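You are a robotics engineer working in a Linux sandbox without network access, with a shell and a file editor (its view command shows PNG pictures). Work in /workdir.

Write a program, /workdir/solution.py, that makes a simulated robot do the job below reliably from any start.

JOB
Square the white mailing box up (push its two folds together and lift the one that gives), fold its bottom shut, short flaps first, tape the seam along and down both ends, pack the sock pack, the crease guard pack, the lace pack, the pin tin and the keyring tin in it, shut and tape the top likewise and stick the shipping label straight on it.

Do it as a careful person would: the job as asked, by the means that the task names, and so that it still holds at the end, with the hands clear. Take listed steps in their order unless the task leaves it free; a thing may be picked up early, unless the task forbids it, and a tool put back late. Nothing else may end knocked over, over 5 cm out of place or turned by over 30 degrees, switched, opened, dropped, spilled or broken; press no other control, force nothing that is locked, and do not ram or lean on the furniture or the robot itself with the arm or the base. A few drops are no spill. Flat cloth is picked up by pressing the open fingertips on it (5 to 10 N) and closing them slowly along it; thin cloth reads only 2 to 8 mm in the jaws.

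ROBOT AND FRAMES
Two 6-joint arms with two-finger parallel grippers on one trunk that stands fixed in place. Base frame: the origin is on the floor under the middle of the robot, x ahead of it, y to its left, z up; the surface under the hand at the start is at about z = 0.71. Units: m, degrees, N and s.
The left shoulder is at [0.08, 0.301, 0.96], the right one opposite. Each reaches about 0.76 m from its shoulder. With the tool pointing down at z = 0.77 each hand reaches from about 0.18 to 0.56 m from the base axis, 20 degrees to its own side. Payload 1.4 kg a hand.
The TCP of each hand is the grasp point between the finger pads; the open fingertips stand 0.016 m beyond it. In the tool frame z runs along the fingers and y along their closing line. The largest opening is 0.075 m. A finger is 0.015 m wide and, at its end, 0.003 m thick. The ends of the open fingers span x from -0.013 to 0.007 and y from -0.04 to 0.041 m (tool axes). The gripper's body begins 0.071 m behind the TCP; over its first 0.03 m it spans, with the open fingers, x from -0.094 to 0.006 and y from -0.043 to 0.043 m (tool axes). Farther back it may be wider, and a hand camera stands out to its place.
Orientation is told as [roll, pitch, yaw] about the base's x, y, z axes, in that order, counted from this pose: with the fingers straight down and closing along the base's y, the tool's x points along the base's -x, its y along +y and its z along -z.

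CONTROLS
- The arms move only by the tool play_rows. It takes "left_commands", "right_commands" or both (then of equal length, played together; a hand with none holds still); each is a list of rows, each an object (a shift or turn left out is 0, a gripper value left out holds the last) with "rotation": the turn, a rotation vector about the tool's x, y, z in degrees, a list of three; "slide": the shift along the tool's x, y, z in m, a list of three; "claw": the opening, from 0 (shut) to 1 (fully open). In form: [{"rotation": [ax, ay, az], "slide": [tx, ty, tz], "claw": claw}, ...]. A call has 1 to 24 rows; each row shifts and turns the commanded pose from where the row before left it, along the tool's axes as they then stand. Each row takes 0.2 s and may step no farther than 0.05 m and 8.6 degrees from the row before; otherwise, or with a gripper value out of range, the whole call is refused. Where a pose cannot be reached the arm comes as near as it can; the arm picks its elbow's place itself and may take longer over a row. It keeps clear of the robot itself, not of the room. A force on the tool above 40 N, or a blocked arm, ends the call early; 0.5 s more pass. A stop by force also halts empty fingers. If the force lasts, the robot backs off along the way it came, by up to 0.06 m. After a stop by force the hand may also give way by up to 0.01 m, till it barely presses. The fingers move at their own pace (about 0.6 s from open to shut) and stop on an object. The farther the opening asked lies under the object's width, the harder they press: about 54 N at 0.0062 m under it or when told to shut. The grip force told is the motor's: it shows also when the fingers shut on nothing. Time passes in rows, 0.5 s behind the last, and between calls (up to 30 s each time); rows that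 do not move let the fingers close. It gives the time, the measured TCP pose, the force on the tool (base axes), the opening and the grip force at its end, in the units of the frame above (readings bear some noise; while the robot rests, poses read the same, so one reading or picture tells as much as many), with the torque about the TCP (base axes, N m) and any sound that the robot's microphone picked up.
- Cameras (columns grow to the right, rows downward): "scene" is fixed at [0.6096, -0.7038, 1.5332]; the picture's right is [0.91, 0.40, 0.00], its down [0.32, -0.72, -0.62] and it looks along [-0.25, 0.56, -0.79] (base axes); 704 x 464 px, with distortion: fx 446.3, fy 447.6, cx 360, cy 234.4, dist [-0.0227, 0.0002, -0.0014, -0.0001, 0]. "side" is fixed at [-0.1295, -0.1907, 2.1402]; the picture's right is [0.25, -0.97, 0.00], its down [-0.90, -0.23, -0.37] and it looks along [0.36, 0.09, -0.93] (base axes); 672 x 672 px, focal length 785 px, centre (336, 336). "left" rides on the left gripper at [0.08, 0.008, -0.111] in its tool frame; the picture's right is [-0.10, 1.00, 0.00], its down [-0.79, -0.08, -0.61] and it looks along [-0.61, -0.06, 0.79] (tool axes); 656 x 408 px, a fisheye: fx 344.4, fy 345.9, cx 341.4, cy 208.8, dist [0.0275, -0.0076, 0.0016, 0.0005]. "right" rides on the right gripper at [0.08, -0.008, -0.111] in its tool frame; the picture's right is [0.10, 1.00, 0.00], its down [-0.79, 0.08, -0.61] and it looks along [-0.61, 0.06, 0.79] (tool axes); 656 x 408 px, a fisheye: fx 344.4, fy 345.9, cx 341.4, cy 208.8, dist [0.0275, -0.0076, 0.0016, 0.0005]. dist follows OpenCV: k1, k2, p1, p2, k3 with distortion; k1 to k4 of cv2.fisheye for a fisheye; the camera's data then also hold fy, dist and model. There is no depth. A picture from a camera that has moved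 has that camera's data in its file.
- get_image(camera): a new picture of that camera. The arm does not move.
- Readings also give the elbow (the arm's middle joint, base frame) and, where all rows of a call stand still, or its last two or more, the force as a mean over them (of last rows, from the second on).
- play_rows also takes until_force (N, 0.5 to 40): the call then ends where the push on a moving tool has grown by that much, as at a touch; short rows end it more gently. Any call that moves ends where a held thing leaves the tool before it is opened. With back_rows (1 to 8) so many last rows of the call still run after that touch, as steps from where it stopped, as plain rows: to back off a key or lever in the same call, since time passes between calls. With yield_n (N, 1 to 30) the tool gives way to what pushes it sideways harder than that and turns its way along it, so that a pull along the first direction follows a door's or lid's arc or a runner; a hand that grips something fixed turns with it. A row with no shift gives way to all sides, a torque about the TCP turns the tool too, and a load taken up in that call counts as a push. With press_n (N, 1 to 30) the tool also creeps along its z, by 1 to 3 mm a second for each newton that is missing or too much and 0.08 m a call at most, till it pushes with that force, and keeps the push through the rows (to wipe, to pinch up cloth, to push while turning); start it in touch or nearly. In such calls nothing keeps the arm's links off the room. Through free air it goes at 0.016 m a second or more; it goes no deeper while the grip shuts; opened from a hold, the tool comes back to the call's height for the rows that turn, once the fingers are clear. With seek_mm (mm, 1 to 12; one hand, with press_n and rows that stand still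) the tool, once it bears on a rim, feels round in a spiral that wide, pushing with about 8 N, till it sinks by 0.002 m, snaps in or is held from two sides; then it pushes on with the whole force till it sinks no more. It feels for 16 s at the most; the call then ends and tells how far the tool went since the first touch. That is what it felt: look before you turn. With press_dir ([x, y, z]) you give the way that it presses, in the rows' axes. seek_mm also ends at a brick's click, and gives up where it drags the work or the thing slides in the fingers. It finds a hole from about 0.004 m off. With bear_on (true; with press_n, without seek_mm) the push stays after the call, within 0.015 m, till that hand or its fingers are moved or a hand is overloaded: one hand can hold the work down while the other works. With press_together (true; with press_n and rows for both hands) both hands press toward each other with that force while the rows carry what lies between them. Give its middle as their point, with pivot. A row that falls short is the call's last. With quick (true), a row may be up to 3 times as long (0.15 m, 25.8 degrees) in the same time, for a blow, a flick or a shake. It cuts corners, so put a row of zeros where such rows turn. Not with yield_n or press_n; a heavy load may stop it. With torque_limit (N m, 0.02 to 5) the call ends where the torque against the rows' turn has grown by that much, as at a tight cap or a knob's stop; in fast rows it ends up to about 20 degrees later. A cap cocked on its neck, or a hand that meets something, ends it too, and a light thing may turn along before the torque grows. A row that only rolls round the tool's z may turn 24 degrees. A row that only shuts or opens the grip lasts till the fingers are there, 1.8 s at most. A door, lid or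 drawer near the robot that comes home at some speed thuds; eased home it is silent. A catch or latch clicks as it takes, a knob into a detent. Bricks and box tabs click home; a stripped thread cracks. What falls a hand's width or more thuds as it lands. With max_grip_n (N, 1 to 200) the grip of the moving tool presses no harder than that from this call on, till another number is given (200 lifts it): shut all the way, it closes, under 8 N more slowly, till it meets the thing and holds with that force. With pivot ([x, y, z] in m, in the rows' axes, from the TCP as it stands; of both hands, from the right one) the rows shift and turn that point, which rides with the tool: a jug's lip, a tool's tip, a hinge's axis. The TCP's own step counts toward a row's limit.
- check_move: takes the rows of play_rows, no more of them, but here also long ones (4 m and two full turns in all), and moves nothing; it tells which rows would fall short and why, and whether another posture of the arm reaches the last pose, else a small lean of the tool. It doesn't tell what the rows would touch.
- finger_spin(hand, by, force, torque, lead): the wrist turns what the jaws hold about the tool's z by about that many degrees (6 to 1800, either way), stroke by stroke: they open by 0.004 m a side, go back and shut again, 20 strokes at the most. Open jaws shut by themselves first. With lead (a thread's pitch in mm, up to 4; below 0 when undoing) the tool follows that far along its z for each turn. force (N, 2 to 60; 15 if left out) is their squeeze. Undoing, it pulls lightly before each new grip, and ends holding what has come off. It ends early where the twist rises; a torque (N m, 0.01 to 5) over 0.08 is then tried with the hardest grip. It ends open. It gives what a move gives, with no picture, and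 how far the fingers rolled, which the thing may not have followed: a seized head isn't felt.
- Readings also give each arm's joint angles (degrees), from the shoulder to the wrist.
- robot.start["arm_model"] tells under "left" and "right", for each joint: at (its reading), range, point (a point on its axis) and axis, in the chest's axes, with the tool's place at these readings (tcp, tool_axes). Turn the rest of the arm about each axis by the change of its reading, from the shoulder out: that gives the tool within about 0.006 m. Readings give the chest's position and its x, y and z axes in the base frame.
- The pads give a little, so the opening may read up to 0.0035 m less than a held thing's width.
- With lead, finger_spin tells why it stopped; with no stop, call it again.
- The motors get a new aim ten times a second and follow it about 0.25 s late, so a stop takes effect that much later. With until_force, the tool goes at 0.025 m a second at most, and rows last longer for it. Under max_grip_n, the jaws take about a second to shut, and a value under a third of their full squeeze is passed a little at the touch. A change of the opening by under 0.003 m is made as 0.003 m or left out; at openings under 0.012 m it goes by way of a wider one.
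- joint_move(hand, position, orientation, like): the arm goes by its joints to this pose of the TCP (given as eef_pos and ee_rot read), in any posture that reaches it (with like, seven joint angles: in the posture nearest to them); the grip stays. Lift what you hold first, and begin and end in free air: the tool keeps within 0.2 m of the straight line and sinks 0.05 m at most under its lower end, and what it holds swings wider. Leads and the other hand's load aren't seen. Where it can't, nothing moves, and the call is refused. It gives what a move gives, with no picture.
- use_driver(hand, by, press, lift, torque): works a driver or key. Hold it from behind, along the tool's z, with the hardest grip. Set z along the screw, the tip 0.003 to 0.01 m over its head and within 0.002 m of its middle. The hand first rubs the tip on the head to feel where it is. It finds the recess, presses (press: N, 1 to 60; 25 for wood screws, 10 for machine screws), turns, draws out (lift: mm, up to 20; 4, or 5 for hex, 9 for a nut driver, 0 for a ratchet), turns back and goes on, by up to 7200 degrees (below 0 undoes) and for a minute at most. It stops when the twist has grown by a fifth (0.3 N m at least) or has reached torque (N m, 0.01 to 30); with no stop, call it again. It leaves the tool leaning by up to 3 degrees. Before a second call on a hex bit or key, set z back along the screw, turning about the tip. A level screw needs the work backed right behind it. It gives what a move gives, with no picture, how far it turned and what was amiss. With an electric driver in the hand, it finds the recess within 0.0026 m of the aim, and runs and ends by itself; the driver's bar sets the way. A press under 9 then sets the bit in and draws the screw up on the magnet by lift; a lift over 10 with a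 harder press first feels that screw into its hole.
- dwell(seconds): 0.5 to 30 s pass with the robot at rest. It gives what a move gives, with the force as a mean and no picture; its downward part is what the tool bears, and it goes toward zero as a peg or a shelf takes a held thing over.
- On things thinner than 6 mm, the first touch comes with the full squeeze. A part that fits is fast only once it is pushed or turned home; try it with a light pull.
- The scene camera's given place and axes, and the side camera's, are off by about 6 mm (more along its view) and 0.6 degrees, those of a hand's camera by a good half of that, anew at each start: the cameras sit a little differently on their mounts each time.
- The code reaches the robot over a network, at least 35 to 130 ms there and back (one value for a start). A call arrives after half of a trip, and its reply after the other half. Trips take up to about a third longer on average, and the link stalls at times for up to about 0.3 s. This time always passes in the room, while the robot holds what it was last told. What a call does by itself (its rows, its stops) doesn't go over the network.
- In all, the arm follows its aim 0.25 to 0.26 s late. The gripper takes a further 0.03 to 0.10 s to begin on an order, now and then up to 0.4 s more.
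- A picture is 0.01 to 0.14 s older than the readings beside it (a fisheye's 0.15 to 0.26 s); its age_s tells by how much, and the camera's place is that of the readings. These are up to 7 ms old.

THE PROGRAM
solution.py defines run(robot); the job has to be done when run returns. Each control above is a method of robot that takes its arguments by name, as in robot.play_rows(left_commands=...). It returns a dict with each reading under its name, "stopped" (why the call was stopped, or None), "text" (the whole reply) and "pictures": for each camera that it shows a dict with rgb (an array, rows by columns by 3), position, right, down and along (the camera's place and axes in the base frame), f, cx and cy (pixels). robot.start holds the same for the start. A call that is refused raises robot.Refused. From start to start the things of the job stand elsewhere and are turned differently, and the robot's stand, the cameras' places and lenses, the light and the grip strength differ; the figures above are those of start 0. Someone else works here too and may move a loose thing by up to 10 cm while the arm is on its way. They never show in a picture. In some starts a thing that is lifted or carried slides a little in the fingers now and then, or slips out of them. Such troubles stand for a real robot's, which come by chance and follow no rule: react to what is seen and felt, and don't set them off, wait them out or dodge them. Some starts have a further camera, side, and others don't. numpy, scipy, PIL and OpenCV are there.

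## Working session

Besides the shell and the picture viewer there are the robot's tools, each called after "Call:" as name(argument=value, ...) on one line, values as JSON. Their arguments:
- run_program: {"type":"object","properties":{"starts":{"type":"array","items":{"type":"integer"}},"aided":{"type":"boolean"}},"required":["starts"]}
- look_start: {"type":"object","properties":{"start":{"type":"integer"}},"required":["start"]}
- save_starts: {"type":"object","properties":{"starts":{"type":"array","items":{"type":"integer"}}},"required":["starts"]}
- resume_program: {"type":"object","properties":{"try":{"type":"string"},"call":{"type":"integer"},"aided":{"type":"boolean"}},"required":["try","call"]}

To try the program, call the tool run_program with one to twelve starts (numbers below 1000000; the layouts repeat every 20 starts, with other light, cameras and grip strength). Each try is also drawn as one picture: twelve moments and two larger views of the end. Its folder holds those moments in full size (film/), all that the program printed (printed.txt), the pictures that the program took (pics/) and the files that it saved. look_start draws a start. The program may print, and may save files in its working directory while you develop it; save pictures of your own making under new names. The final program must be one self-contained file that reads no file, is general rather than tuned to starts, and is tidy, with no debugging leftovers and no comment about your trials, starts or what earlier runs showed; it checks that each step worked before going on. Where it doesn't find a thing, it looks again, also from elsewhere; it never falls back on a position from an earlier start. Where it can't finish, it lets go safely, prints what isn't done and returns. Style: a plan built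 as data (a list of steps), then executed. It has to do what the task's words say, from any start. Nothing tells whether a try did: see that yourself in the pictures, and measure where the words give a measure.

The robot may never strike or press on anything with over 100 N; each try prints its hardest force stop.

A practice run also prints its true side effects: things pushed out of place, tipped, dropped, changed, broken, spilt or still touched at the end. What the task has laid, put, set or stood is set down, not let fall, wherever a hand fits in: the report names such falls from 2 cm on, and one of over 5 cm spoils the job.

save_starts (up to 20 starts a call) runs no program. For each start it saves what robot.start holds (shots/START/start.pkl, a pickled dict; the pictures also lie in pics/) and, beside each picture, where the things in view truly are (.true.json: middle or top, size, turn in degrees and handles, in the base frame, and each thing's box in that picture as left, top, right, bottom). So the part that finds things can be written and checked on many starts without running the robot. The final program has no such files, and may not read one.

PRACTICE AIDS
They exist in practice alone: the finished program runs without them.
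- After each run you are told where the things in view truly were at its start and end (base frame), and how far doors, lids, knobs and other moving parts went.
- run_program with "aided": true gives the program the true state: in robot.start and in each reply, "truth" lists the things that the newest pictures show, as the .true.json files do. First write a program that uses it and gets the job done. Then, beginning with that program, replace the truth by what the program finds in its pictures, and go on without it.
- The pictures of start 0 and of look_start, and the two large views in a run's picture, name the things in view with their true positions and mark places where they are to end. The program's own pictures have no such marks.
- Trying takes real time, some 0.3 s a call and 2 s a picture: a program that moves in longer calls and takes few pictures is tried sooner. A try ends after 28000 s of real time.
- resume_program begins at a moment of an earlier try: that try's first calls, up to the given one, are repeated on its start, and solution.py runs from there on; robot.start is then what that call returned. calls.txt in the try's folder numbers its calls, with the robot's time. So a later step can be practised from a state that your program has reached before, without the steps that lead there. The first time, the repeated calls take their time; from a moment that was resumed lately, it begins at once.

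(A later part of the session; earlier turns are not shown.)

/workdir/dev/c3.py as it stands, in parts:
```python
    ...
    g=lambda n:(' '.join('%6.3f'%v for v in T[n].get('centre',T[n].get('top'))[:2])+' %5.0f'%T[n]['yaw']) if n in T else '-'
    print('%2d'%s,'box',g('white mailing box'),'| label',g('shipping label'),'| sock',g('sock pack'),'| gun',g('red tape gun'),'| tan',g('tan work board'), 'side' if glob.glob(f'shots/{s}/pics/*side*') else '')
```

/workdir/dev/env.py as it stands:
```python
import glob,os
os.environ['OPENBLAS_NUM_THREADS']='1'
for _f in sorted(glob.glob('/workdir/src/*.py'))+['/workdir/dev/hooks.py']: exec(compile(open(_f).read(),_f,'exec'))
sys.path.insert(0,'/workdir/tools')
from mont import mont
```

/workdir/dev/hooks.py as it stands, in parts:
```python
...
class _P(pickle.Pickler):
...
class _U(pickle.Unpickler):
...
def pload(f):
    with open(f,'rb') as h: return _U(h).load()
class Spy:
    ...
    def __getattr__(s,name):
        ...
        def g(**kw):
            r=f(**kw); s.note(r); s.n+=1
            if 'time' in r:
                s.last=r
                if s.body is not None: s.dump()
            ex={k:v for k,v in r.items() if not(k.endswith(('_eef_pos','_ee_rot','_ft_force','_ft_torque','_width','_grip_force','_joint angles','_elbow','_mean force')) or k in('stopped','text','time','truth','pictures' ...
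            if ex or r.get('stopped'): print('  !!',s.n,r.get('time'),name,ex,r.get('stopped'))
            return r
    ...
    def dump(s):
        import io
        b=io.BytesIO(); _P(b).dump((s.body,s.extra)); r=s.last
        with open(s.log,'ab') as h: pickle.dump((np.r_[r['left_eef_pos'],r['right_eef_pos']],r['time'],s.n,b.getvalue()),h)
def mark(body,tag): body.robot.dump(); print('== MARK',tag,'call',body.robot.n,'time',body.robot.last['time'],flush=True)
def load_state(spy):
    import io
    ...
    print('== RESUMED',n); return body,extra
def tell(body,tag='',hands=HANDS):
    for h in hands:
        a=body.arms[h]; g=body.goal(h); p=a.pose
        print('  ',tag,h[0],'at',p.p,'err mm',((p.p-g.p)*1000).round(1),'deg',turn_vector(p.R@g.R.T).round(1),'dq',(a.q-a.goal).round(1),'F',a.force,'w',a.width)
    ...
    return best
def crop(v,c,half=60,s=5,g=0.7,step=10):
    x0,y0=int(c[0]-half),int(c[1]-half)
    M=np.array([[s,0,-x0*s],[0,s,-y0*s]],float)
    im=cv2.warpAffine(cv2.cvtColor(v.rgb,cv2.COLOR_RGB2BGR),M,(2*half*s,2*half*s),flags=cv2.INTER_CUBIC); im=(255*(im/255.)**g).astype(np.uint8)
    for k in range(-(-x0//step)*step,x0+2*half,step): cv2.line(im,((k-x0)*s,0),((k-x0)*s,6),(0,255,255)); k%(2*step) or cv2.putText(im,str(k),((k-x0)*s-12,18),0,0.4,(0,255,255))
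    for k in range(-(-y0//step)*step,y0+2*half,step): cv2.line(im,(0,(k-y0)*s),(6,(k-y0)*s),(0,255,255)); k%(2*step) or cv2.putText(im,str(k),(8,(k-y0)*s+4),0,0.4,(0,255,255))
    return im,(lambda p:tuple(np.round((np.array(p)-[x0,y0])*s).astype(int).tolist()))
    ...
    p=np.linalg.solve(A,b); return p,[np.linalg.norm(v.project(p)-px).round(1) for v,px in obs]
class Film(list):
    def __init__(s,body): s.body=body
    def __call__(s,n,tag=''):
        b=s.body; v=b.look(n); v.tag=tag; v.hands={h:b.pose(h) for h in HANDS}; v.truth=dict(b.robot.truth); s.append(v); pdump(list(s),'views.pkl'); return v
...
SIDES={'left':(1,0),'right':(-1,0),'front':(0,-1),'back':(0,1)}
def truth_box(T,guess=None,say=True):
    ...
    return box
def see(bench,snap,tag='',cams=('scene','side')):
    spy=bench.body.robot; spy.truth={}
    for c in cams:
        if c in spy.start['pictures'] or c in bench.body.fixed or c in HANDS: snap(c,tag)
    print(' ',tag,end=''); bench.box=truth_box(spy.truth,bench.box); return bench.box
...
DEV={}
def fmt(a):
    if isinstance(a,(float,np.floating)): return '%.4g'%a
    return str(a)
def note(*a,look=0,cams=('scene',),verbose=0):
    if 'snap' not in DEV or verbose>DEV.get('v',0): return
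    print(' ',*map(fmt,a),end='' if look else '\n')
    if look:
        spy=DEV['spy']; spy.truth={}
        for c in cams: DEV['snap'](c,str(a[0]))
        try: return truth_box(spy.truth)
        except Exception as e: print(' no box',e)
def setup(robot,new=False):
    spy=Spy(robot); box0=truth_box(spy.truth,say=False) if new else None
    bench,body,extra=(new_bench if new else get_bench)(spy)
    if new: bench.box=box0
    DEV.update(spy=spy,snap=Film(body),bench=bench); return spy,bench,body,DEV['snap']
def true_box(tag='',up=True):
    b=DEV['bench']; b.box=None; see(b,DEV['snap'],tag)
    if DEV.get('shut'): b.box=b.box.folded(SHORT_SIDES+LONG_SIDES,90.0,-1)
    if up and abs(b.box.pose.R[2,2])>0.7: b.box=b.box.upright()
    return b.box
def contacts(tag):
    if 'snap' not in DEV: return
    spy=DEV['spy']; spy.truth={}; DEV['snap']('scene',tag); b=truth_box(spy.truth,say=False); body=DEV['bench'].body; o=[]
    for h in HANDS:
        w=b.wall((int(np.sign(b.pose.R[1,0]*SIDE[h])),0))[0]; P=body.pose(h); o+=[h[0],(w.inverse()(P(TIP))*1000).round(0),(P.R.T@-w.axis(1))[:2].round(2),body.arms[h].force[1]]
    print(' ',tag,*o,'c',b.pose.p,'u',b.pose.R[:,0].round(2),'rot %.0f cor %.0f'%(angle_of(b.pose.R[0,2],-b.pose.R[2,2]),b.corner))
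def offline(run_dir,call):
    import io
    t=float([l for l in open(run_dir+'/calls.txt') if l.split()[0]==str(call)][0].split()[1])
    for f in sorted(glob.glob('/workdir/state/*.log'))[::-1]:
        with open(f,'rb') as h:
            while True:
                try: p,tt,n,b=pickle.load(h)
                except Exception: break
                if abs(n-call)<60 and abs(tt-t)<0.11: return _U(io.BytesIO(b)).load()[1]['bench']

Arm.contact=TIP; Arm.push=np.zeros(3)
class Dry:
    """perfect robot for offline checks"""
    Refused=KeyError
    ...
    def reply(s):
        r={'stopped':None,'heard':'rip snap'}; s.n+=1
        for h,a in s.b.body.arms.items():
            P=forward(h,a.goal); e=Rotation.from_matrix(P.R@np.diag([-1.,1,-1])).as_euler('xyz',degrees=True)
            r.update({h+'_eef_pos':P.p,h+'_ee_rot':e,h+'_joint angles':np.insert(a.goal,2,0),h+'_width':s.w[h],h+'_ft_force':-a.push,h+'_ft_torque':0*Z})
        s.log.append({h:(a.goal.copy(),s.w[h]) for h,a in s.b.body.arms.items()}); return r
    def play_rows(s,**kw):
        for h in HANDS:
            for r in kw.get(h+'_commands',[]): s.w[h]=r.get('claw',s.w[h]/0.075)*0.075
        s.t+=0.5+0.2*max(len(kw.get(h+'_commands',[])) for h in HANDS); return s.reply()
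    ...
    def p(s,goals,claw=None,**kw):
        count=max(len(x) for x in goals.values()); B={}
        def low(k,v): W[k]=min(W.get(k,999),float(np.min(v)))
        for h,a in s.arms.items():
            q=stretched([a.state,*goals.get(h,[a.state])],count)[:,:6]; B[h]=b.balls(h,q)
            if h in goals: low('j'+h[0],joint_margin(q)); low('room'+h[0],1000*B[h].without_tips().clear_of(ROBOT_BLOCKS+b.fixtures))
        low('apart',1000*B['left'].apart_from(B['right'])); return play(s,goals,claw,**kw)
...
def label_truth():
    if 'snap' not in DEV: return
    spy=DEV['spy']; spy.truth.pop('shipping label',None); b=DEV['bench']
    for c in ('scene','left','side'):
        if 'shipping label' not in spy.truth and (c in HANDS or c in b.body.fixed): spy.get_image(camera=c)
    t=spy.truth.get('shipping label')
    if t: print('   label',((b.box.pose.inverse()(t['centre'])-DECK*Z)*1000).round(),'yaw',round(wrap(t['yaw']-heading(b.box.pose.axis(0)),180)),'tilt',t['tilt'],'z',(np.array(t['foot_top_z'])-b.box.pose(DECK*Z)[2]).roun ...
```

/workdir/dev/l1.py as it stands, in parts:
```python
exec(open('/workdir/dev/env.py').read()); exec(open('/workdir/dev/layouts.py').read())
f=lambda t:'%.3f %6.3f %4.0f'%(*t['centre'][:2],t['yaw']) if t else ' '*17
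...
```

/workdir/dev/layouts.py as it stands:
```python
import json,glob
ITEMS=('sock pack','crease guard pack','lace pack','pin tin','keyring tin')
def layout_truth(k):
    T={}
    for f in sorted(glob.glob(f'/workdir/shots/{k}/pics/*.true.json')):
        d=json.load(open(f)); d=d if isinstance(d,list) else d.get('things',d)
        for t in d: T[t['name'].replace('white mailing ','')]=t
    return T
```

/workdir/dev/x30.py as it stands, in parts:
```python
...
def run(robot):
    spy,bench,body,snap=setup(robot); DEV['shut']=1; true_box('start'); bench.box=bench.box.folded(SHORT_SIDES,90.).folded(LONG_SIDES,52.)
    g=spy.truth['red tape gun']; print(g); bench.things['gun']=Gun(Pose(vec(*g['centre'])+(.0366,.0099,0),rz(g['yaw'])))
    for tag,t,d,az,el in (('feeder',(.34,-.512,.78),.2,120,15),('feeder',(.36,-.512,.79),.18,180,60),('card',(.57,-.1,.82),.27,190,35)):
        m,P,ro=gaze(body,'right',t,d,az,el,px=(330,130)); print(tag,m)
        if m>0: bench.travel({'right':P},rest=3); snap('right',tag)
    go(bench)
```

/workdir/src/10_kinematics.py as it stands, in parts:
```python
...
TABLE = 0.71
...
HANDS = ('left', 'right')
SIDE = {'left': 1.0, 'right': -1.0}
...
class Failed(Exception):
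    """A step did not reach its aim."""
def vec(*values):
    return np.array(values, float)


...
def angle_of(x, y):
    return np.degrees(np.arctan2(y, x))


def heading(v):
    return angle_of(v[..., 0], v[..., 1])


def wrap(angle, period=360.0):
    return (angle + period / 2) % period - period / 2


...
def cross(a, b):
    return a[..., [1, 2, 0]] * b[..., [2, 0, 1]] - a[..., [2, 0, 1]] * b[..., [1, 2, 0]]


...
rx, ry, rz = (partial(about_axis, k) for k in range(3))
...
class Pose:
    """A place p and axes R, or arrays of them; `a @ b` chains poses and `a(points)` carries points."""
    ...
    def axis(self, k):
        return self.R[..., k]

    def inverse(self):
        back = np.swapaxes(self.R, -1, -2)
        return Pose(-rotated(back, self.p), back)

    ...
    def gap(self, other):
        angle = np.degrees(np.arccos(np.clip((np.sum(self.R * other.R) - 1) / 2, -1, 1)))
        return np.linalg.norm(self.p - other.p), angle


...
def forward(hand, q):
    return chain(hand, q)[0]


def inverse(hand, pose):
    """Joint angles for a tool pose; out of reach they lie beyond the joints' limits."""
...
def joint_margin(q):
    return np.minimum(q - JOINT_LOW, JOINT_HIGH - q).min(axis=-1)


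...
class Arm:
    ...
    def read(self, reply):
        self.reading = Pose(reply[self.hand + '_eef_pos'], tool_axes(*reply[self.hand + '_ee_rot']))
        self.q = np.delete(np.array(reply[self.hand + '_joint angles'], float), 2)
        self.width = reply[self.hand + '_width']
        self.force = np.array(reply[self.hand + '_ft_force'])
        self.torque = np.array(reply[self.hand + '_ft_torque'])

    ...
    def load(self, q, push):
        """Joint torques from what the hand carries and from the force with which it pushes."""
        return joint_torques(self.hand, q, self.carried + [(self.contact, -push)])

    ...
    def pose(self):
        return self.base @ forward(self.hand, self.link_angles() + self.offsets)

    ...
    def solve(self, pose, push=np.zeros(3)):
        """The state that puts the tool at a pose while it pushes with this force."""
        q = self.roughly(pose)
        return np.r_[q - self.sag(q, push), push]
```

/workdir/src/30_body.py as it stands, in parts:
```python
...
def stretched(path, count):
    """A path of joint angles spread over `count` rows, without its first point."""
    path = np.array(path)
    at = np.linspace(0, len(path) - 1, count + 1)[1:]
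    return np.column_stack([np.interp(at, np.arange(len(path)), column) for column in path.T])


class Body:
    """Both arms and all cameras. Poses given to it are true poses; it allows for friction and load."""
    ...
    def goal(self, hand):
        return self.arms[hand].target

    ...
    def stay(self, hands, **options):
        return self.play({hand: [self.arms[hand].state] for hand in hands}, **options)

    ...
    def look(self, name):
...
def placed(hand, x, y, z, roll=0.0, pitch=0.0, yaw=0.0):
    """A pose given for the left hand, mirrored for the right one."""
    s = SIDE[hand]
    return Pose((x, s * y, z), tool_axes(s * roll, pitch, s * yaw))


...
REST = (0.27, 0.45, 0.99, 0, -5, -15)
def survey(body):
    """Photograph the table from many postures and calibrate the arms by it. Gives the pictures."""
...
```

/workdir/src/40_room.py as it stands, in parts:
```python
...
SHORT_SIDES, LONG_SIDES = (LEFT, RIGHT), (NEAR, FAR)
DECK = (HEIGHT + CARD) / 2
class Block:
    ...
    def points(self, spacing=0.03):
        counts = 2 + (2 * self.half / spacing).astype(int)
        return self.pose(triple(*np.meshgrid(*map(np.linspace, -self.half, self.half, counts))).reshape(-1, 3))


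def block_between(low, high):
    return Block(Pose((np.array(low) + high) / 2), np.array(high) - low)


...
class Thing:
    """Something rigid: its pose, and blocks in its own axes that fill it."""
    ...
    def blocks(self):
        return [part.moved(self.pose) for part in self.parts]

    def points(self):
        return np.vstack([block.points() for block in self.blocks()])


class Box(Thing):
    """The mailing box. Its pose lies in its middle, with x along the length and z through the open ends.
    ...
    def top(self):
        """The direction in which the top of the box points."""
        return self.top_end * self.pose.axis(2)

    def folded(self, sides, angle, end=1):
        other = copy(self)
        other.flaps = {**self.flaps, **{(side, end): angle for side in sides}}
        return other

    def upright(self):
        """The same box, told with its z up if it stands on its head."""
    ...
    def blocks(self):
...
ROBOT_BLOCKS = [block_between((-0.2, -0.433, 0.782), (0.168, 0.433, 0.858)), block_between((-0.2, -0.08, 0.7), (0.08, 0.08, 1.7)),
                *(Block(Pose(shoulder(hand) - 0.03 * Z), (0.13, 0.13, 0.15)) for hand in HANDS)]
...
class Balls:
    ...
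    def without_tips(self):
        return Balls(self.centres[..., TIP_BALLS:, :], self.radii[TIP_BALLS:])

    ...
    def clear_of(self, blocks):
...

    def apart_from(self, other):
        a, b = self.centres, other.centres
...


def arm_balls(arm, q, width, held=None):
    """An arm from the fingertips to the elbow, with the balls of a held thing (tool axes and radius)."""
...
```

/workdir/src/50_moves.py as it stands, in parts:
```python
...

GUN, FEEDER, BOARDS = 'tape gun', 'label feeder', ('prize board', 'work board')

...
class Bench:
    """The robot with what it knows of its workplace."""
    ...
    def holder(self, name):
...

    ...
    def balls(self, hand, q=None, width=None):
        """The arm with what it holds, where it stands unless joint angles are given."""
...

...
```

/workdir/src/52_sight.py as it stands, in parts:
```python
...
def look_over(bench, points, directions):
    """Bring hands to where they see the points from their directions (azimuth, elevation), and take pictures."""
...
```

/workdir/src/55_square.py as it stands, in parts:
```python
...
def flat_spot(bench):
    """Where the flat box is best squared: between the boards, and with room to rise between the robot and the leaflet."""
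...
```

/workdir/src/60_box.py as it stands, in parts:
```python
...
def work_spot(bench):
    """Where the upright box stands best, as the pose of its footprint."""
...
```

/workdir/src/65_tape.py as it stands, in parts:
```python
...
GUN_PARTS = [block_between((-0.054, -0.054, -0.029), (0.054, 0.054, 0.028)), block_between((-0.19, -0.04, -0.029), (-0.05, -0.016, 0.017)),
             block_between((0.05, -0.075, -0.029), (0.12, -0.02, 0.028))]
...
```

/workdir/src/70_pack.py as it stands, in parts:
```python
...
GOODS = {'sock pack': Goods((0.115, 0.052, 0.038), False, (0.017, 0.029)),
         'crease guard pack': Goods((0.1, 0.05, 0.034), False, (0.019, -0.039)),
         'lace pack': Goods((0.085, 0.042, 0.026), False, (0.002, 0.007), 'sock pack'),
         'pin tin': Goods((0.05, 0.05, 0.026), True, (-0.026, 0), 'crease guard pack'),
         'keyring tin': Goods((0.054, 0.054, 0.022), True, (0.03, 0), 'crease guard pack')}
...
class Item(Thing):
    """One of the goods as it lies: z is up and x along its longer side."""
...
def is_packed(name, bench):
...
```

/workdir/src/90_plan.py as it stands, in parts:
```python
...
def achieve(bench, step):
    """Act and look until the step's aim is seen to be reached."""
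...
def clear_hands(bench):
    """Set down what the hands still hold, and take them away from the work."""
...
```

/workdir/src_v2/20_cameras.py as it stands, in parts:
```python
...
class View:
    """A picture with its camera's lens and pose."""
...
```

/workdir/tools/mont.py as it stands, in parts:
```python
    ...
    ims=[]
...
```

```bash
cd /workdir && python3 - <<'E'
s=open('dev/hooks.py').read()
head=s[:s.index('def tell(')]
keep=lambda a,b:s[s.index(a):s.index(b)]
new=head+keep('def crop(','class Film')+keep('SIDES={','def see(')+r'''
DEV={}
def fmt(a):
    if isinstance(a,(float,np.floating)): return '%.4g'%a
    return str(a)
def note(*a,look=0,cams=('scene',),verbose=0):
    if 'spy' not in DEV or verbose>DEV.get('v',0): return
    print('   ',*map(fmt,a),flush=True)
    if look: glance(DEV['bench'])
def contacts(tag): pass
def begin(bench,aim):
    DEV['aim']=aim
    if 'spy' in DEV: mark(bench.body,aim.replace(' ','_')+'#%d'%bench.attempt)
def mark(body,tag): body.robot.dump(); print('== MARK',tag,'call',body.robot.n,'time',body.robot.last['time'],'cpu %.0f'%time.process_time(),flush=True)
LEAFLET_PARTS0=[Block(Pose(R=ry(32))@Pose((0.05,0,0.15)),(0.1,0.42,0.3))]
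def true_thing(name,T,belief=None):
    """what the truth says, in the program's terms"""
    flat=lambda t,turn_by:Pose(t['centre'],rz(t['yaw']+turn_by))
    if name=='box':
        b=truth_box(T,say=False); sx=np.sign(b.pose.R[1,0]); sz=belief.top_end if belief else 1; sy=sx*sz
        o=Box(b.pose@Pose(R=np.diag([sx,sy,sz])),90+sz*(b.corner-90)); o.top_end=sz; names={v:k for k,v in SIDES.items()}
        for (side,end) in o.flaps:
            k=((int(sx*side[0]),int(sy*side[1])),int(sz*end))
            o.flaps[side,end]=b.flaps[k] if 'box %s %s flap'%(names[k[0]],'top' if k[1]>0 else 'bottom') in T or not belief else belief.flaps[side,end]
        return o.upright()
    if name==GUN: return Thing(flat(T['red tape gun'],0)@Pose((.0366,.0099,0)),GUN_PARTS)
    if name==FEEDER: return Thing(flat(T['shipping label'],90) if 'shipping label' in T and abs(T['shipping label']['centre'][2]-.791)<.003 else flat(T['label feeder'],90)@Pose((-.026,0,.038)),FEEDER_PARTS)
    if name in GOODS: return Item(flat(T[name],0),GOODS[name].size,GOODS[name].round)
    if name in BOARDS:
        t=T['prize board' if name==BOARDS[0] else 'tan work board']; return Thing(flat(t,0),[Block(Pose(),t['size'])])
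    foot=flat(T['mailing box leaflet'],90)@Pose((-.103,0,-.133))
    if name=='leaflet': return Thing(foot,LEAFLET_PARTS0)
    return Thing(Pose((foot.p[0]-.34,0,TABLE)),[block_between((0,-1,-.1),(1,1,0))])
ALL=lambda:('box',GUN,FEEDER,*GOODS,*BOARDS,'leaflet','table')
def brief(name,t):
    s='%s %.3f %.3f %.3f yaw %.1f'%(name,*t.pose.p,heading(t.pose.axis(0)))
    if name=='box': s+=' cor %.0f top %s '%(t.corner,t.top.round(1))+' '.join(','.join('%.0f'%t.flaps[sd,e] for sd in SHORT_SIDES+LONG_SIDES) for e in(1,-1))
    return s
def directions_for(bench,name):
    if name=='box': return {h:(125*SIDE[h],48) for h in HANDS if not bench.loads[h]}
    if name in GOODS: return {'left':(160,85 if is_packed(name,bench) else 70)}
    return {'right':(170,62)}
class TrueEyes:
    """stand-in for perception: takes the same pictures, believes the truth"""
    def fresh(s): DEV['spy'].truth={}
    def T(s): return DEV['spy'].truth
    def record(s,kind,name,bench,views,true):
        meta=[{k:v for k,v in vars(w).items() if k!='rgb'} for w in views]
        with open('looks.log','ab') as h: _P(h).dump(dict(kind=kind,name=name,aim=DEV.get('aim'),views=meta,things=dict(bench.things),loads=dict(bench.loads),arms=bench.body.arms,true=true,T=dict(s.T()),time=DEV['spy'].last['time']))
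    def survey_table(s,bench):
        views=survey(bench.body)+[bench.body.look('scene')]
        true={n:true_thing(n,s.T()) for n in ALL()}; s.record('survey',None,bench,views,true)
        bench.things.update(true); bench.homes={n:t.pose for n,t in true.items()}
        note(*[brief(n,true[n]) for n in ('box','leaflet',*BOARDS,GUN)])
    def seen(s,bench,name):
        try: return true_thing(name,s.T(),bench.things[name])
        except Exception as e: note('no truth for',name,repr(e)); return None
    def find(s,bench,name):
        s.fresh(); d=directions_for(bench,name)
        if name=='box' and 'seam' in DEV['aim']: d={h:(112*SIDE[h],35) for h in HANDS}
        views=look_over(bench,bench.things[name].points(),d); t=s.seen(bench,name); s.record('find',name,bench,views,t)
        if t: note('found',brief(name,t),'off %.0f mm %.1f deg'%tuple(np.array(t.pose.gap(bench.things[name].pose))*(1000,1)) if name!='box' or t.top_end==bench.box.top_end else ''); bench.things[name]=t
        if name=='box': bench.taped='seam' in DEV['aim'] and DEV.get('cut')==DEV['aim']
    def confirm(s,bench,name):
        s.fresh(); bench.body.stay(HANDS,rest=1); views=glance(bench); t=s.seen(bench,name); s.record('confirm',name,bench,views,t)
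        if t and (np.linalg.norm(t.pose.p-bench.things[name].pose.p)>0.006 or (not getattr(t,'round',0) and abs(wrap(heading(t.pose.axis(0))-heading(bench.things[name].pose.axis(0)),180))>3)):
            note('moved',brief(name,t)); bench.things[name]=t; raise Failed(f'the {name} has been moved')
    def look_at_label(s,bench):
        if 'stick' in DEV['aim']:
            s.find(bench,'box'); t=s.T().get('shipping label')
            if t: p=bench.box.pose.inverse()(t['centre'])-DECK*Z; note('label',(p*1000).round(),wrap(t['yaw']-heading(bench.box.pose.axis(0))+90,180),t['tilt']); bench.labelled=abs(p[2])<.004
        else: s.fresh(); s.record('label',None,bench,glance(bench),None)
_look=Body.look
def _counted(s,name):
    v=_look(s,name); v.index=DEV['pics']=DEV.get('pics',-1)+1; v.state={h:(a.goal.copy(),a.width) for h,a in s.arms.items()}; return v
Body.look=_counted
_tape=tape_seam
def _tape_seam(bench): _tape(bench); DEV['cut']=DEV['aim']
PLAN=[st._replace(act=_tape_seam) if st.act is _tape else st for st in PLAN]
def play_plan(robot,first=None,last=None,eyes=TrueEyes):
    spy=Spy(robot); aims=[st.aim for st in PLAN]; index=lambda t:next(i for i,a in enumerate(aims) if t in a)
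    if robot.start['time']>0.5: body,extra=load_state(spy); bench=extra['bench']; i0=index(first) if first else extra['step']
    else: body=spy.body=Body(spy); bench=spy.extra['bench']=Bench(body); i0=0
    DEV.update(spy=spy,bench=bench,eyes=eyes(),aim='')
    for i in range(i0,index(last)+1 if last else len(PLAN)):
        spy.extra['step']=i
        try: achieve(bench,PLAN[i])
        except Failed as e: print('STOPPED',e); mark(body,'stopped'); return
    if not last: clear_hands(bench)
    mark(body,'end')
def offline(run_dir,call):
    import io
    t=float([l for l in open(run_dir+'/calls.txt') if l.split()[0]==str(call)][0].split()[1])
    for f in sorted(glob.glob('/workdir/state/*.log'))[::-1]:
        with open(f,'rb') as h:
            while True:
                try: p,tt,n,b=pickle.load(h)
                except Exception: break
                if abs(n-call)<90 and abs(tt-t)<0.051: return _U(io.BytesIO(b)).load()[1]['bench']
'''
new=new.replace('''def mark(body,tag): body.robot.dump(); print('== MARK',tag,'call',body.robot.n,'time',body.robot.last['time'],flush=True)\n''','',1)
open('dev/hooks.py','w').write(new)
E
cat > dev/sim.py <<'E'
# offline perfect robot on any layout
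exec(open('/workdir/dev/env.py').read()); exec(open('/workdir/dev/layouts.py').read())
class Nominal:
    offsets=np.zeros(6); base=Pose()
    def __init__(s,h): s.hand=h
W={}; CUR={}
def low(k,v): W[k]=min(W.get(k,999),float(np.min(v)))
LIM={'j':4,'k':5,'r':5,'a':5}
def report():
    s=' '.join('%s %.0f'%kv for kv in sorted(W.items()) if kv[1]<LIM[kv[0][0]]); W.clear(); return s
_play=Body.play; _commands=Body.commands
def play(s,goals,claw=None,**kw):
    b=CUR['b']; count=max(len(x) for x in goals.values()); B={}; aim=DEV.get('aim','')
    if claw is not None:
        for h in goals: s.arms[h].width=s.robot.w[h]=s.robot.stop(h,claw[h] if isinstance(claw,dict) else claw)
    for h,a in s.arms.items():
        q=stretched([a.state,*goals.get(h,[a.state])],count)[:,:6]; B[h]=b.balls(h,q)
        if h in goals:
            skip=['box','table']+[n for n in b.things if n in aim or (n==FEEDER and 'label' in aim)]
            own=arm_balls(a,q,a.width); low('j'+h[0],joint_margin(q))
            for n,t in b.things.items():
                if n not in skip and not b.holder(n): low('r'+h[0]+':'+n.split()[0],1000*(B[h] if 'pack' not in aim and 'gun' not in aim else own).without_tips().clear_of(t.blocks()))
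    if 'gun' not in aim: low('apart',1000*B['left'].apart_from(B['right']))
    return _play(s,goals,claw,**kw)
def commands(s,h,st):
    out=_commands(s,h,st); P=Pose([p.p for p in out],np.array([p.R for p in out]))
    low('k'+h[0],1000*arm_balls(Nominal(h),inverse(h,P),s.arms[h].width).clear_of(ROBOT_BLOCKS)); return out
Body.play=play; Body.commands=commands
class Dry:
    Refused=KeyError
    def __init__(s,bench): s.b=bench; s.t=0; s.w={h:0.075 for h in HANDS}; s.n=0; bench.body.robot=s
    def stop(s,h,w):
        aim=DEV.get('aim',''); l=s.b.loads[h]
        if l: return max(w,l.width-.001)
        if 'gun' in aim: return max(w,.022)
        for n,g in GOODS.items():
            if n in aim: return max(w,g.size[1]-.001)
        return w
    def reply(s):
        r={'stopped':None,'heard':'rip snap'}; s.n+=1
        for h,a in s.b.body.arms.items():
            P=forward(h,a.goal); e=Rotation.from_matrix(P.R@np.diag([-1.,1,-1])).as_euler('xyz',degrees=True)
            r.update({h+'_eef_pos':P.p,h+'_ee_rot':e,h+'_joint angles':np.insert(a.goal,2,0),h+'_width':s.w[h],h+'_ft_force':-a.push,h+'_ft_torque':0*Z})
        return r
    def play_rows(s,**kw): s.t+=0.6+0.2*max(len(kw.get(h+'_commands',[])) for h in HANDS); return s.reply()
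    def dwell(s,seconds): s.t+=seconds; return s.reply()
_tg=[0]
def tip_gap(body): _tg[0]-=0.003; return _tg[0]
def glance(*a): return []
def layout(k):
    T=layout_truth(k); L=T['shipping label']; lab=Pose(L['centre'],rz(L['yaw']+90))
    a=np.array([(.445,.37,0),(.35,.375,0),(.26,.38,0),(.405,.25,0),(.29,.255,0)])-(.35,.325,0); have=[i for i,n in enumerate(ITEMS) if n in T]
    bb=np.array([T[ITEMS[i]]['centre'] for i in have])*(1,1,0); a=a[have]; a0,b0=a-a.mean(0),bb-bb.mean(0)
    yaw=angle_of((a0*b0).sum(),cross(a0,b0)[:,2].sum()); board=Pose(bb.mean(0)-rz(yaw)@a.mean(0)+.713*Z,rz(yaw))
    sh=np.round(((lab.p[:2]-(.37,-.512))+(board.p[:2]-(.35,.325)))/2/.05)*.05
    mk=lambda P,yaw,size=None:dict(centre=P,yaw=yaw,size=size); y=L['yaw']
    T.update({'prize board':mk(board.p,yaw-90,(.25,.3,.006)),'tan work board':mk(lab((-.005,.072,-.078)),y,(.29,.35,.006)),'red tape gun':mk(lab((-.007,.147,-.046)),y+90),
              'mailing box leaflet':mk(vec(.603+sh[0],.03+sh[1],.843),-90)})
    T.update(EXTRA.get(k,{}))
    return {n:true_thing(n,T) for n in ALL()}
EXTRA=pload('/workdir/dev/extra.pkl') if os.path.exists('/workdir/dev/extra.pkl') else {}
class DryEyes:
    def __init__(s,things): s.things=things
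    def survey_table(s,b): b.things.update(s.things); b.homes={n:t.pose for n,t in s.things.items()}
    def find(s,b,name):
        d=directions_for(b,name)
        if name=='box' and 'seam' in DEV['aim']: d={h:(112*SIDE[h],35) for h in HANDS}
        look_over(b,b.things[name].points(),d)
        if name=='box':
            b.taped='seam' in DEV['aim']
            if 'tack' in DEV['aim']: b.box=b.box.folded(SHORT_SIDES,90.)
    def confirm(s,b,name): pass
    def look_at_label(s,b): b.labelled='stick' in DEV['aim']
def new_bench(things):
    start=pickle.load(open('/workdir/shots/0/start.pkl','rb'))
    class R: pass
    r=R(); r.start=start; body=Body(r)
    for h,a in body.arms.items():
        a.mount=a.reading.inverse()@View(h,start['pictures'][h]).pose; a.goal=a.solve(placed(h,*REST))[:6]; a.q=a.goal; a.aim=forward(h,a.goal)
    b=CUR['b']=Bench(body); Dry(b); DEV.update(eyes=DryEyes(things),aim=''); W.clear(); return b
OUT=[]
def begin(b,aim):
    r=report()
    if r: OUT.append('%s: %s'%(DEV['aim'],r))
    DEV['aim']=aim; CUR['acts']=CUR.get('acts',[])+[aim]
def note(*a,look=0,cams=0,verbose=0):
    if a[0] in('clamp','posture','packing','meet') and a[-1]<0.1 or CUR.get('talk'): OUT.append('   %s| '%DEV['aim']+' '.join(map(fmt,a)))
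def dry_job(things,first=None,last=None,b=None):
    b=b or new_bench(things); OUT.clear(); CUR['acts']=[]; aims=[st.aim for st in PLAN]; index=lambda t:next(i for i,a in enumerate(aims) if t in a)
    for st in PLAN[index(first) if first else 0:index(last)+1 if last else None]:
        try: achieve(b,st._replace(tries=1))
        except Failed as e: OUT.append('STOPPED %s'%e); break
    begin(b,'end'); return b
E
cat > dev/t2.py <<'E'
exec(open('/workdir/dev/sim.py').read())
for k in map(int,sys.argv[1:]):
    t=time.process_time(); th=layout(k); b=dry_job(th); s=work_spot(b); f=flat_spot(b)
    print('== %d'%k,'flat %.3f %.3f %.0f'%(*f.p[:2],heading(f.axis(0))),'spot %.3f %.3f %.0f'%(*s.p[:2],heading(s.axis(0))),'robot %.0f s, %d calls, cpu %.0f'%(b.body.robot.t,b.body.robot.n,time.process_time()-t),[a.split()[0] for a in CUR['acts'] if a.split()[0] in('draw','push','set')]); print('\n'.join(OUT),flush=True)
E
python3 dev/t2.py 0
```

```text
turn the box top up: the hands cannot clamp the box where it is
== 0 flat 0.349 -0.063 91 spot 0.365 -0.048 86 robot 444 s, 206 calls, cpu 49 ['draw']
square the box up: rl:pin -6 rr:tape 2
fold the long bottom flaps: jr 0
tack the bottom flaps down: apart -51
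   turn the box top up| clamp right [ 11. -15.   0. -15.] -0.5347
STOPPED could not turn the box top up
```

```bash
cd /workdir; ls; wc -l src/* dev/*.py tools/*; cat src/60_box.py
```

```text
dev
pics
runs
shots
solution.py
src
src_v1
src_v2
start0
state
tools
view
   286 src/10_kinematics.py
   214 src/20_cameras.py
   200 src/30_body.py
   173 src/40_room.py
   156 src/50_moves.py
    47 src/52_sight.py
     8 src/53_find.py
   185 src/55_square.py
   134 src/60_box.py
   132 src/62_flaps.py
   181 src/65_tape.py
   133 src/70_pack.py
    74 src/75_label.py
   106 src/90_plan.py
    12 dev/a1.py
    10 dev/a10.py
    13 dev/a2.py
    13 dev/a3.py
    13 dev/a4.py
    31 dev/a5.py
    14 dev/a6.py
    30 dev/a7.py
    40 dev/a8.py
    25 dev/a9.py
    10 dev/b1.py
    18 dev/b2.py
     8 dev/b3.py
    20 dev/b4.py
    11 dev/c1.py
    13 dev/c2.py
     8 dev/c3.py
    30 dev/cam.py
    18 dev/e1.py
    22 dev/e2.py
     5 dev/env.py
   180 dev/hooks.py
   235 dev/hooks_v2.py
    16 dev/k1.py
    10 dev/k2.py
    15 dev/k3.py
    18 dev/k4.py
    47 dev/kin.py
     6 dev/l1.py
     8 dev/layouts.py
    32 dev/lib0.py
    36 dev/lib1.py
    25 dev/ortho.py
    63 dev/sfm.py
    93 dev/sim.py
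     2 dev/t1.py
     4 dev/t2.py
    19 dev/t3.py
     7 dev/t4.py
    31 dev/t5.py
    11 dev/t6.py
     7 dev/t7.py
    12 dev/t8.py
    15 dev/t9.py
    16 dev/x1.py
    31 dev/x10.py
    18 dev/x11.py
     7 dev/x12.py
    38 dev/x13.py
    19 dev/x14.py
     4 dev/x15.py
     5 dev/x16.py
     5 dev/x17.py
     8 dev/x18.py
    16 dev/x19.py
    26 dev/x2.py
    13 dev/x20.py
    22 dev/x21.py
    36 dev/x22.py
    29 dev/x23.py
    29 dev/x24.py
     8 dev/x25.py
     9 dev/x26.py
     8 dev/x27.py
    10 dev/x28.py
    12 dev/x29.py
    25 dev/x3.py
    17 dev/x30.py
    23 dev/x31.py
     6 dev/x32.py
     3 dev/x33.py
    17 dev/x4.py
    13 dev/x5.py
    27 dev/x6.py
     6 dev/x7.py
    29 dev/x8.py
    18 dev/x9.py
     4 tools/build.py
     8 tools/m
    17 tools/mont.py
     4 tools/p
    10 tools/v
    10 tools/z
  3891 total


# ---------------------------------------------------------------- turning the box over

CLAMP_FORCE, CLAMP_WIDTH, CLAMP_LEAN = 8.0, 0.04, 15.0


def resting(box, centre, R):
    """The pose of the box when it has these axes and touches the table."""
    return Pose((*centre[:2], TABLE - box.at(Pose(R=R)).points()[:, 2].min()), R)


class Carry:
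    """The way of the box to a goal, just above the table, between fingertips on its short walls."""

    def __init__(self, bench, goal):
        start = bench.box.pose
        distance, angle = start.gap(goal)
        self.share = np.r_[0, 0, np.linspace(0, 1, 4 * int(max(angle / 9, distance / 0.03, 1)) + 1), 1, 1]
        steps = [resting(bench.box, step.p, step.R) for step in map(partial(start.toward, goal), self.share)]
        self.poses = Pose([step.p for step in steps], np.array([step.R for step in steps]))
        self.poses.p[2:-2, 2] += 0.012
        self.inward, self.paths, self.margin = {}, {}, 1.0
        for hand in HANDS:
            self.plan(bench, hand, start.R[2] + goal.R[2])

    def plan(self, bench, hand, up):
        """The fingertips bear as far up as they can without getting on a flap. They grip only while both stand nearly square."""
        poses, share = self.poses, self.share
        end = np.sign(poses[0].axis(0)[1]) * SIDE[hand]
        inward = self.inward[hand] = -end * poses.axis(0)
        spots = poses((end * (LENGTH / 2 + CARD), 0.05 * np.round(up[1]), 0))
        spots[[0, -1]] -= 0.018 * inward[[0, -1]]
        blocks, own = bench.obstacles('box'), bench.box.at(Pose()).blocks()

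        def tools(rows, at=slice(None)):
            spin, first, bulge, last = rows.T[..., None]
            lean = first + (last - first) * share[at] + 4 * bulge * share[at] * (1 - share[at])
            R = poses[at].R @ rx(spin) @ ry(np.clip(lean, -CLAMP_LEAN, CLAMP_LEAN) - 90 * end)
            rise = np.sign(up[2]) * (0.039 - (CLAMP_WIDTH / 2 + 0.003) * np.abs(sin(spin)) - 0.008 * np.abs(cos(spin)))
            return touching(spots[at] + times(rise, poses[at].axis(2)), inward[at], R, CLAMP_WIDTH)

        def score(rows, at=np.r_[0, 1:len(share) - 2:4, -2, -1]):
            q = bench.body.arms[hand].roughly(tools(rows, at))
            balls = bench.balls(hand, q, CLAMP_WIDTH)
            margins = joint_margin(q) / 8, balls.clear_of(blocks) / 0.015, balls.without_tips().seen_from(poses[at]).clear_of(own) / 0.008
            return np.min(margins, axis=(0, 2)) - np.abs(np.diff(q, axis=1)).max(axis=(1, 2)) / 300

        span = vec(180, CLAMP_LEAN, 8, CLAMP_LEAN)
        best, margin = search(score, -span, span, count=120)
        note('clamp', hand, best.round(), margin) #DEV
        self.paths[hand], self.margin = tools(best[None])[0], min(self.margin, margin)

    def run(self, bench):
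        body, paths = bench.body, self.paths
        push = {hand: CLAMP_FORCE * self.inward[hand] + 0.55 * Z for hand in HANDS}
        if self.margin < -0.3:
            raise Failed('the hands cannot clamp the box where it is')
        bench.travel({hand: paths[hand][0] for hand in HANDS}, claw=CLAMP_WIDTH)
        confirm(bench, 'box')
        body.settle(HANDS)
        body.move({hand: paths[hand][1] for hand in HANDS}, step=0.007)
        body.move({hand: paths[hand][1] for hand in HANDS}, {hand: push[hand][1] for hand in HANDS}, rest=2)
        body.must(body.follow({hand: paths[hand][2:-1] for hand in HANDS}, {hand: push[hand][2:-1] for hand in HANDS}, rest=1))
        contacts('carried') #DEV

    def lower(self, body, goal):
        """Let the box down from the edge that it stands on. It twists between the fingertips, and the wrists stay up."""
        tilted, paths = self.poses[-1], {}
        for hand in HANDS:
            tool, inward = body.goal(hand), self.inward[hand][-1]
            dip = turn(0.7 * tilted.gap(goal)[1] * cross(Z, inward))
            paths[hand] = touching((goal @ tilted.inverse())(tool(TIP)), inward, dip @ tool.R, CLAMP_WIDTH).shifted(0.002 * inward)
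        body.move(paths, {hand: 4 * self.inward[hand][-1] - Z for hand in HANDS}, step=0.007)
        contacts('lowered') #DEV

    def let_go(self, body):
        body.withdraw({hand: -0.018 * self.inward[hand][-1] for hand in HANDS})


def work_spot(bench):
    """Where the upright box stands best, as the pose of its footprint."""
    edge, leaflet = bench.things['table'].pose.p[0], bench.things['leaflet'].pose.p[0]
    middle = np.mean([bench.things[name].pose.p[1] for name in BOARDS]) + 0.01
    x = min(max(0.365, edge + 0.105), leaflet - 0.11)
    y = np.clip(middle, -0.06, -0.035)
    return Pose((x, y, TABLE), rz(90 + heading(vec(x - 0.06, y)) / 2))


def roll_box(bench):
    """Tip the box over by a quarter turn, away from the robot."""
    start, spot = bench.box.pose, work_spot(bench)
    axes = spot.R @ rx(90) @ rz(-heading(start.axis(0))) @ start.R
    depth = WIDTH / 2 + CARD if abs(axes[2, 2]) > 0.7 else HEIGHT / 2 + FLAP
    goal = resting(bench.box, spot.p, axes)
    carry = Carry(bench, goal.turned(turn(-(8 if goal.p[2] > start.p[2] else 20) * spot.axis(0)), spot(depth * Y)))
    carry.run(bench)
    carry.lower(bench.body, goal)
    carry.let_go(bench.body)
    bench.box = bench.box.at(goal).upright()


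def shift_box(bench):
    spot, start = work_spot(bench), bench.box.pose
    goal = resting(bench.box, spot.p, spot.R @ rz(-heading(start.axis(0))) @ start.R)
    carry = Carry(bench, goal)
    carry.run(bench)
    carry.let_go(bench.body)
    bench.box = bench.box.at(goal)


def box_is_placed(bench):
    return is_near(bench.box.pose, work_spot(bench), 0.022, 7)


def box_is_between_hands(bench):
    return -0.13 < bench.box.pose.p[1] < 0.065


def push_box(bench):
    """With two fingertips on a short wall, push the box toward the middle."""
    body, box = bench.body, bench.box
    hand = 'left' if box.pose.p[1] > 0 else 'right'
    inward = -SIDE[hand] * box.pose.axis(0)
    travel = abs(box.pose.p[1] + 0.03) - 0.05
    shifts = times(vec(-0.02, 0, travel), inward)
    poses = partial(touching, box.pose.p - inward * (LENGTH / 2 + CARD) + shifts, inward, width=0.05)
    boxes = [box.at(box.pose.shifted(shift)) for shift in shifts[[1, 1, 2]]]
    path = poses(bench.posture(hand, poses, boxes, leaning(-inward, 55, -Z), (25, 12, 10), 0.05))
    bench.travel({hand: path[0]}, claw=0.05)
    confirm(bench, 'box')
    body.move({hand: path[2]}, {hand: 0.5 * inward}, step=0.008)
    body.withdraw({hand: -0.025 * inward})
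    bench.box = boxes[-1]
```

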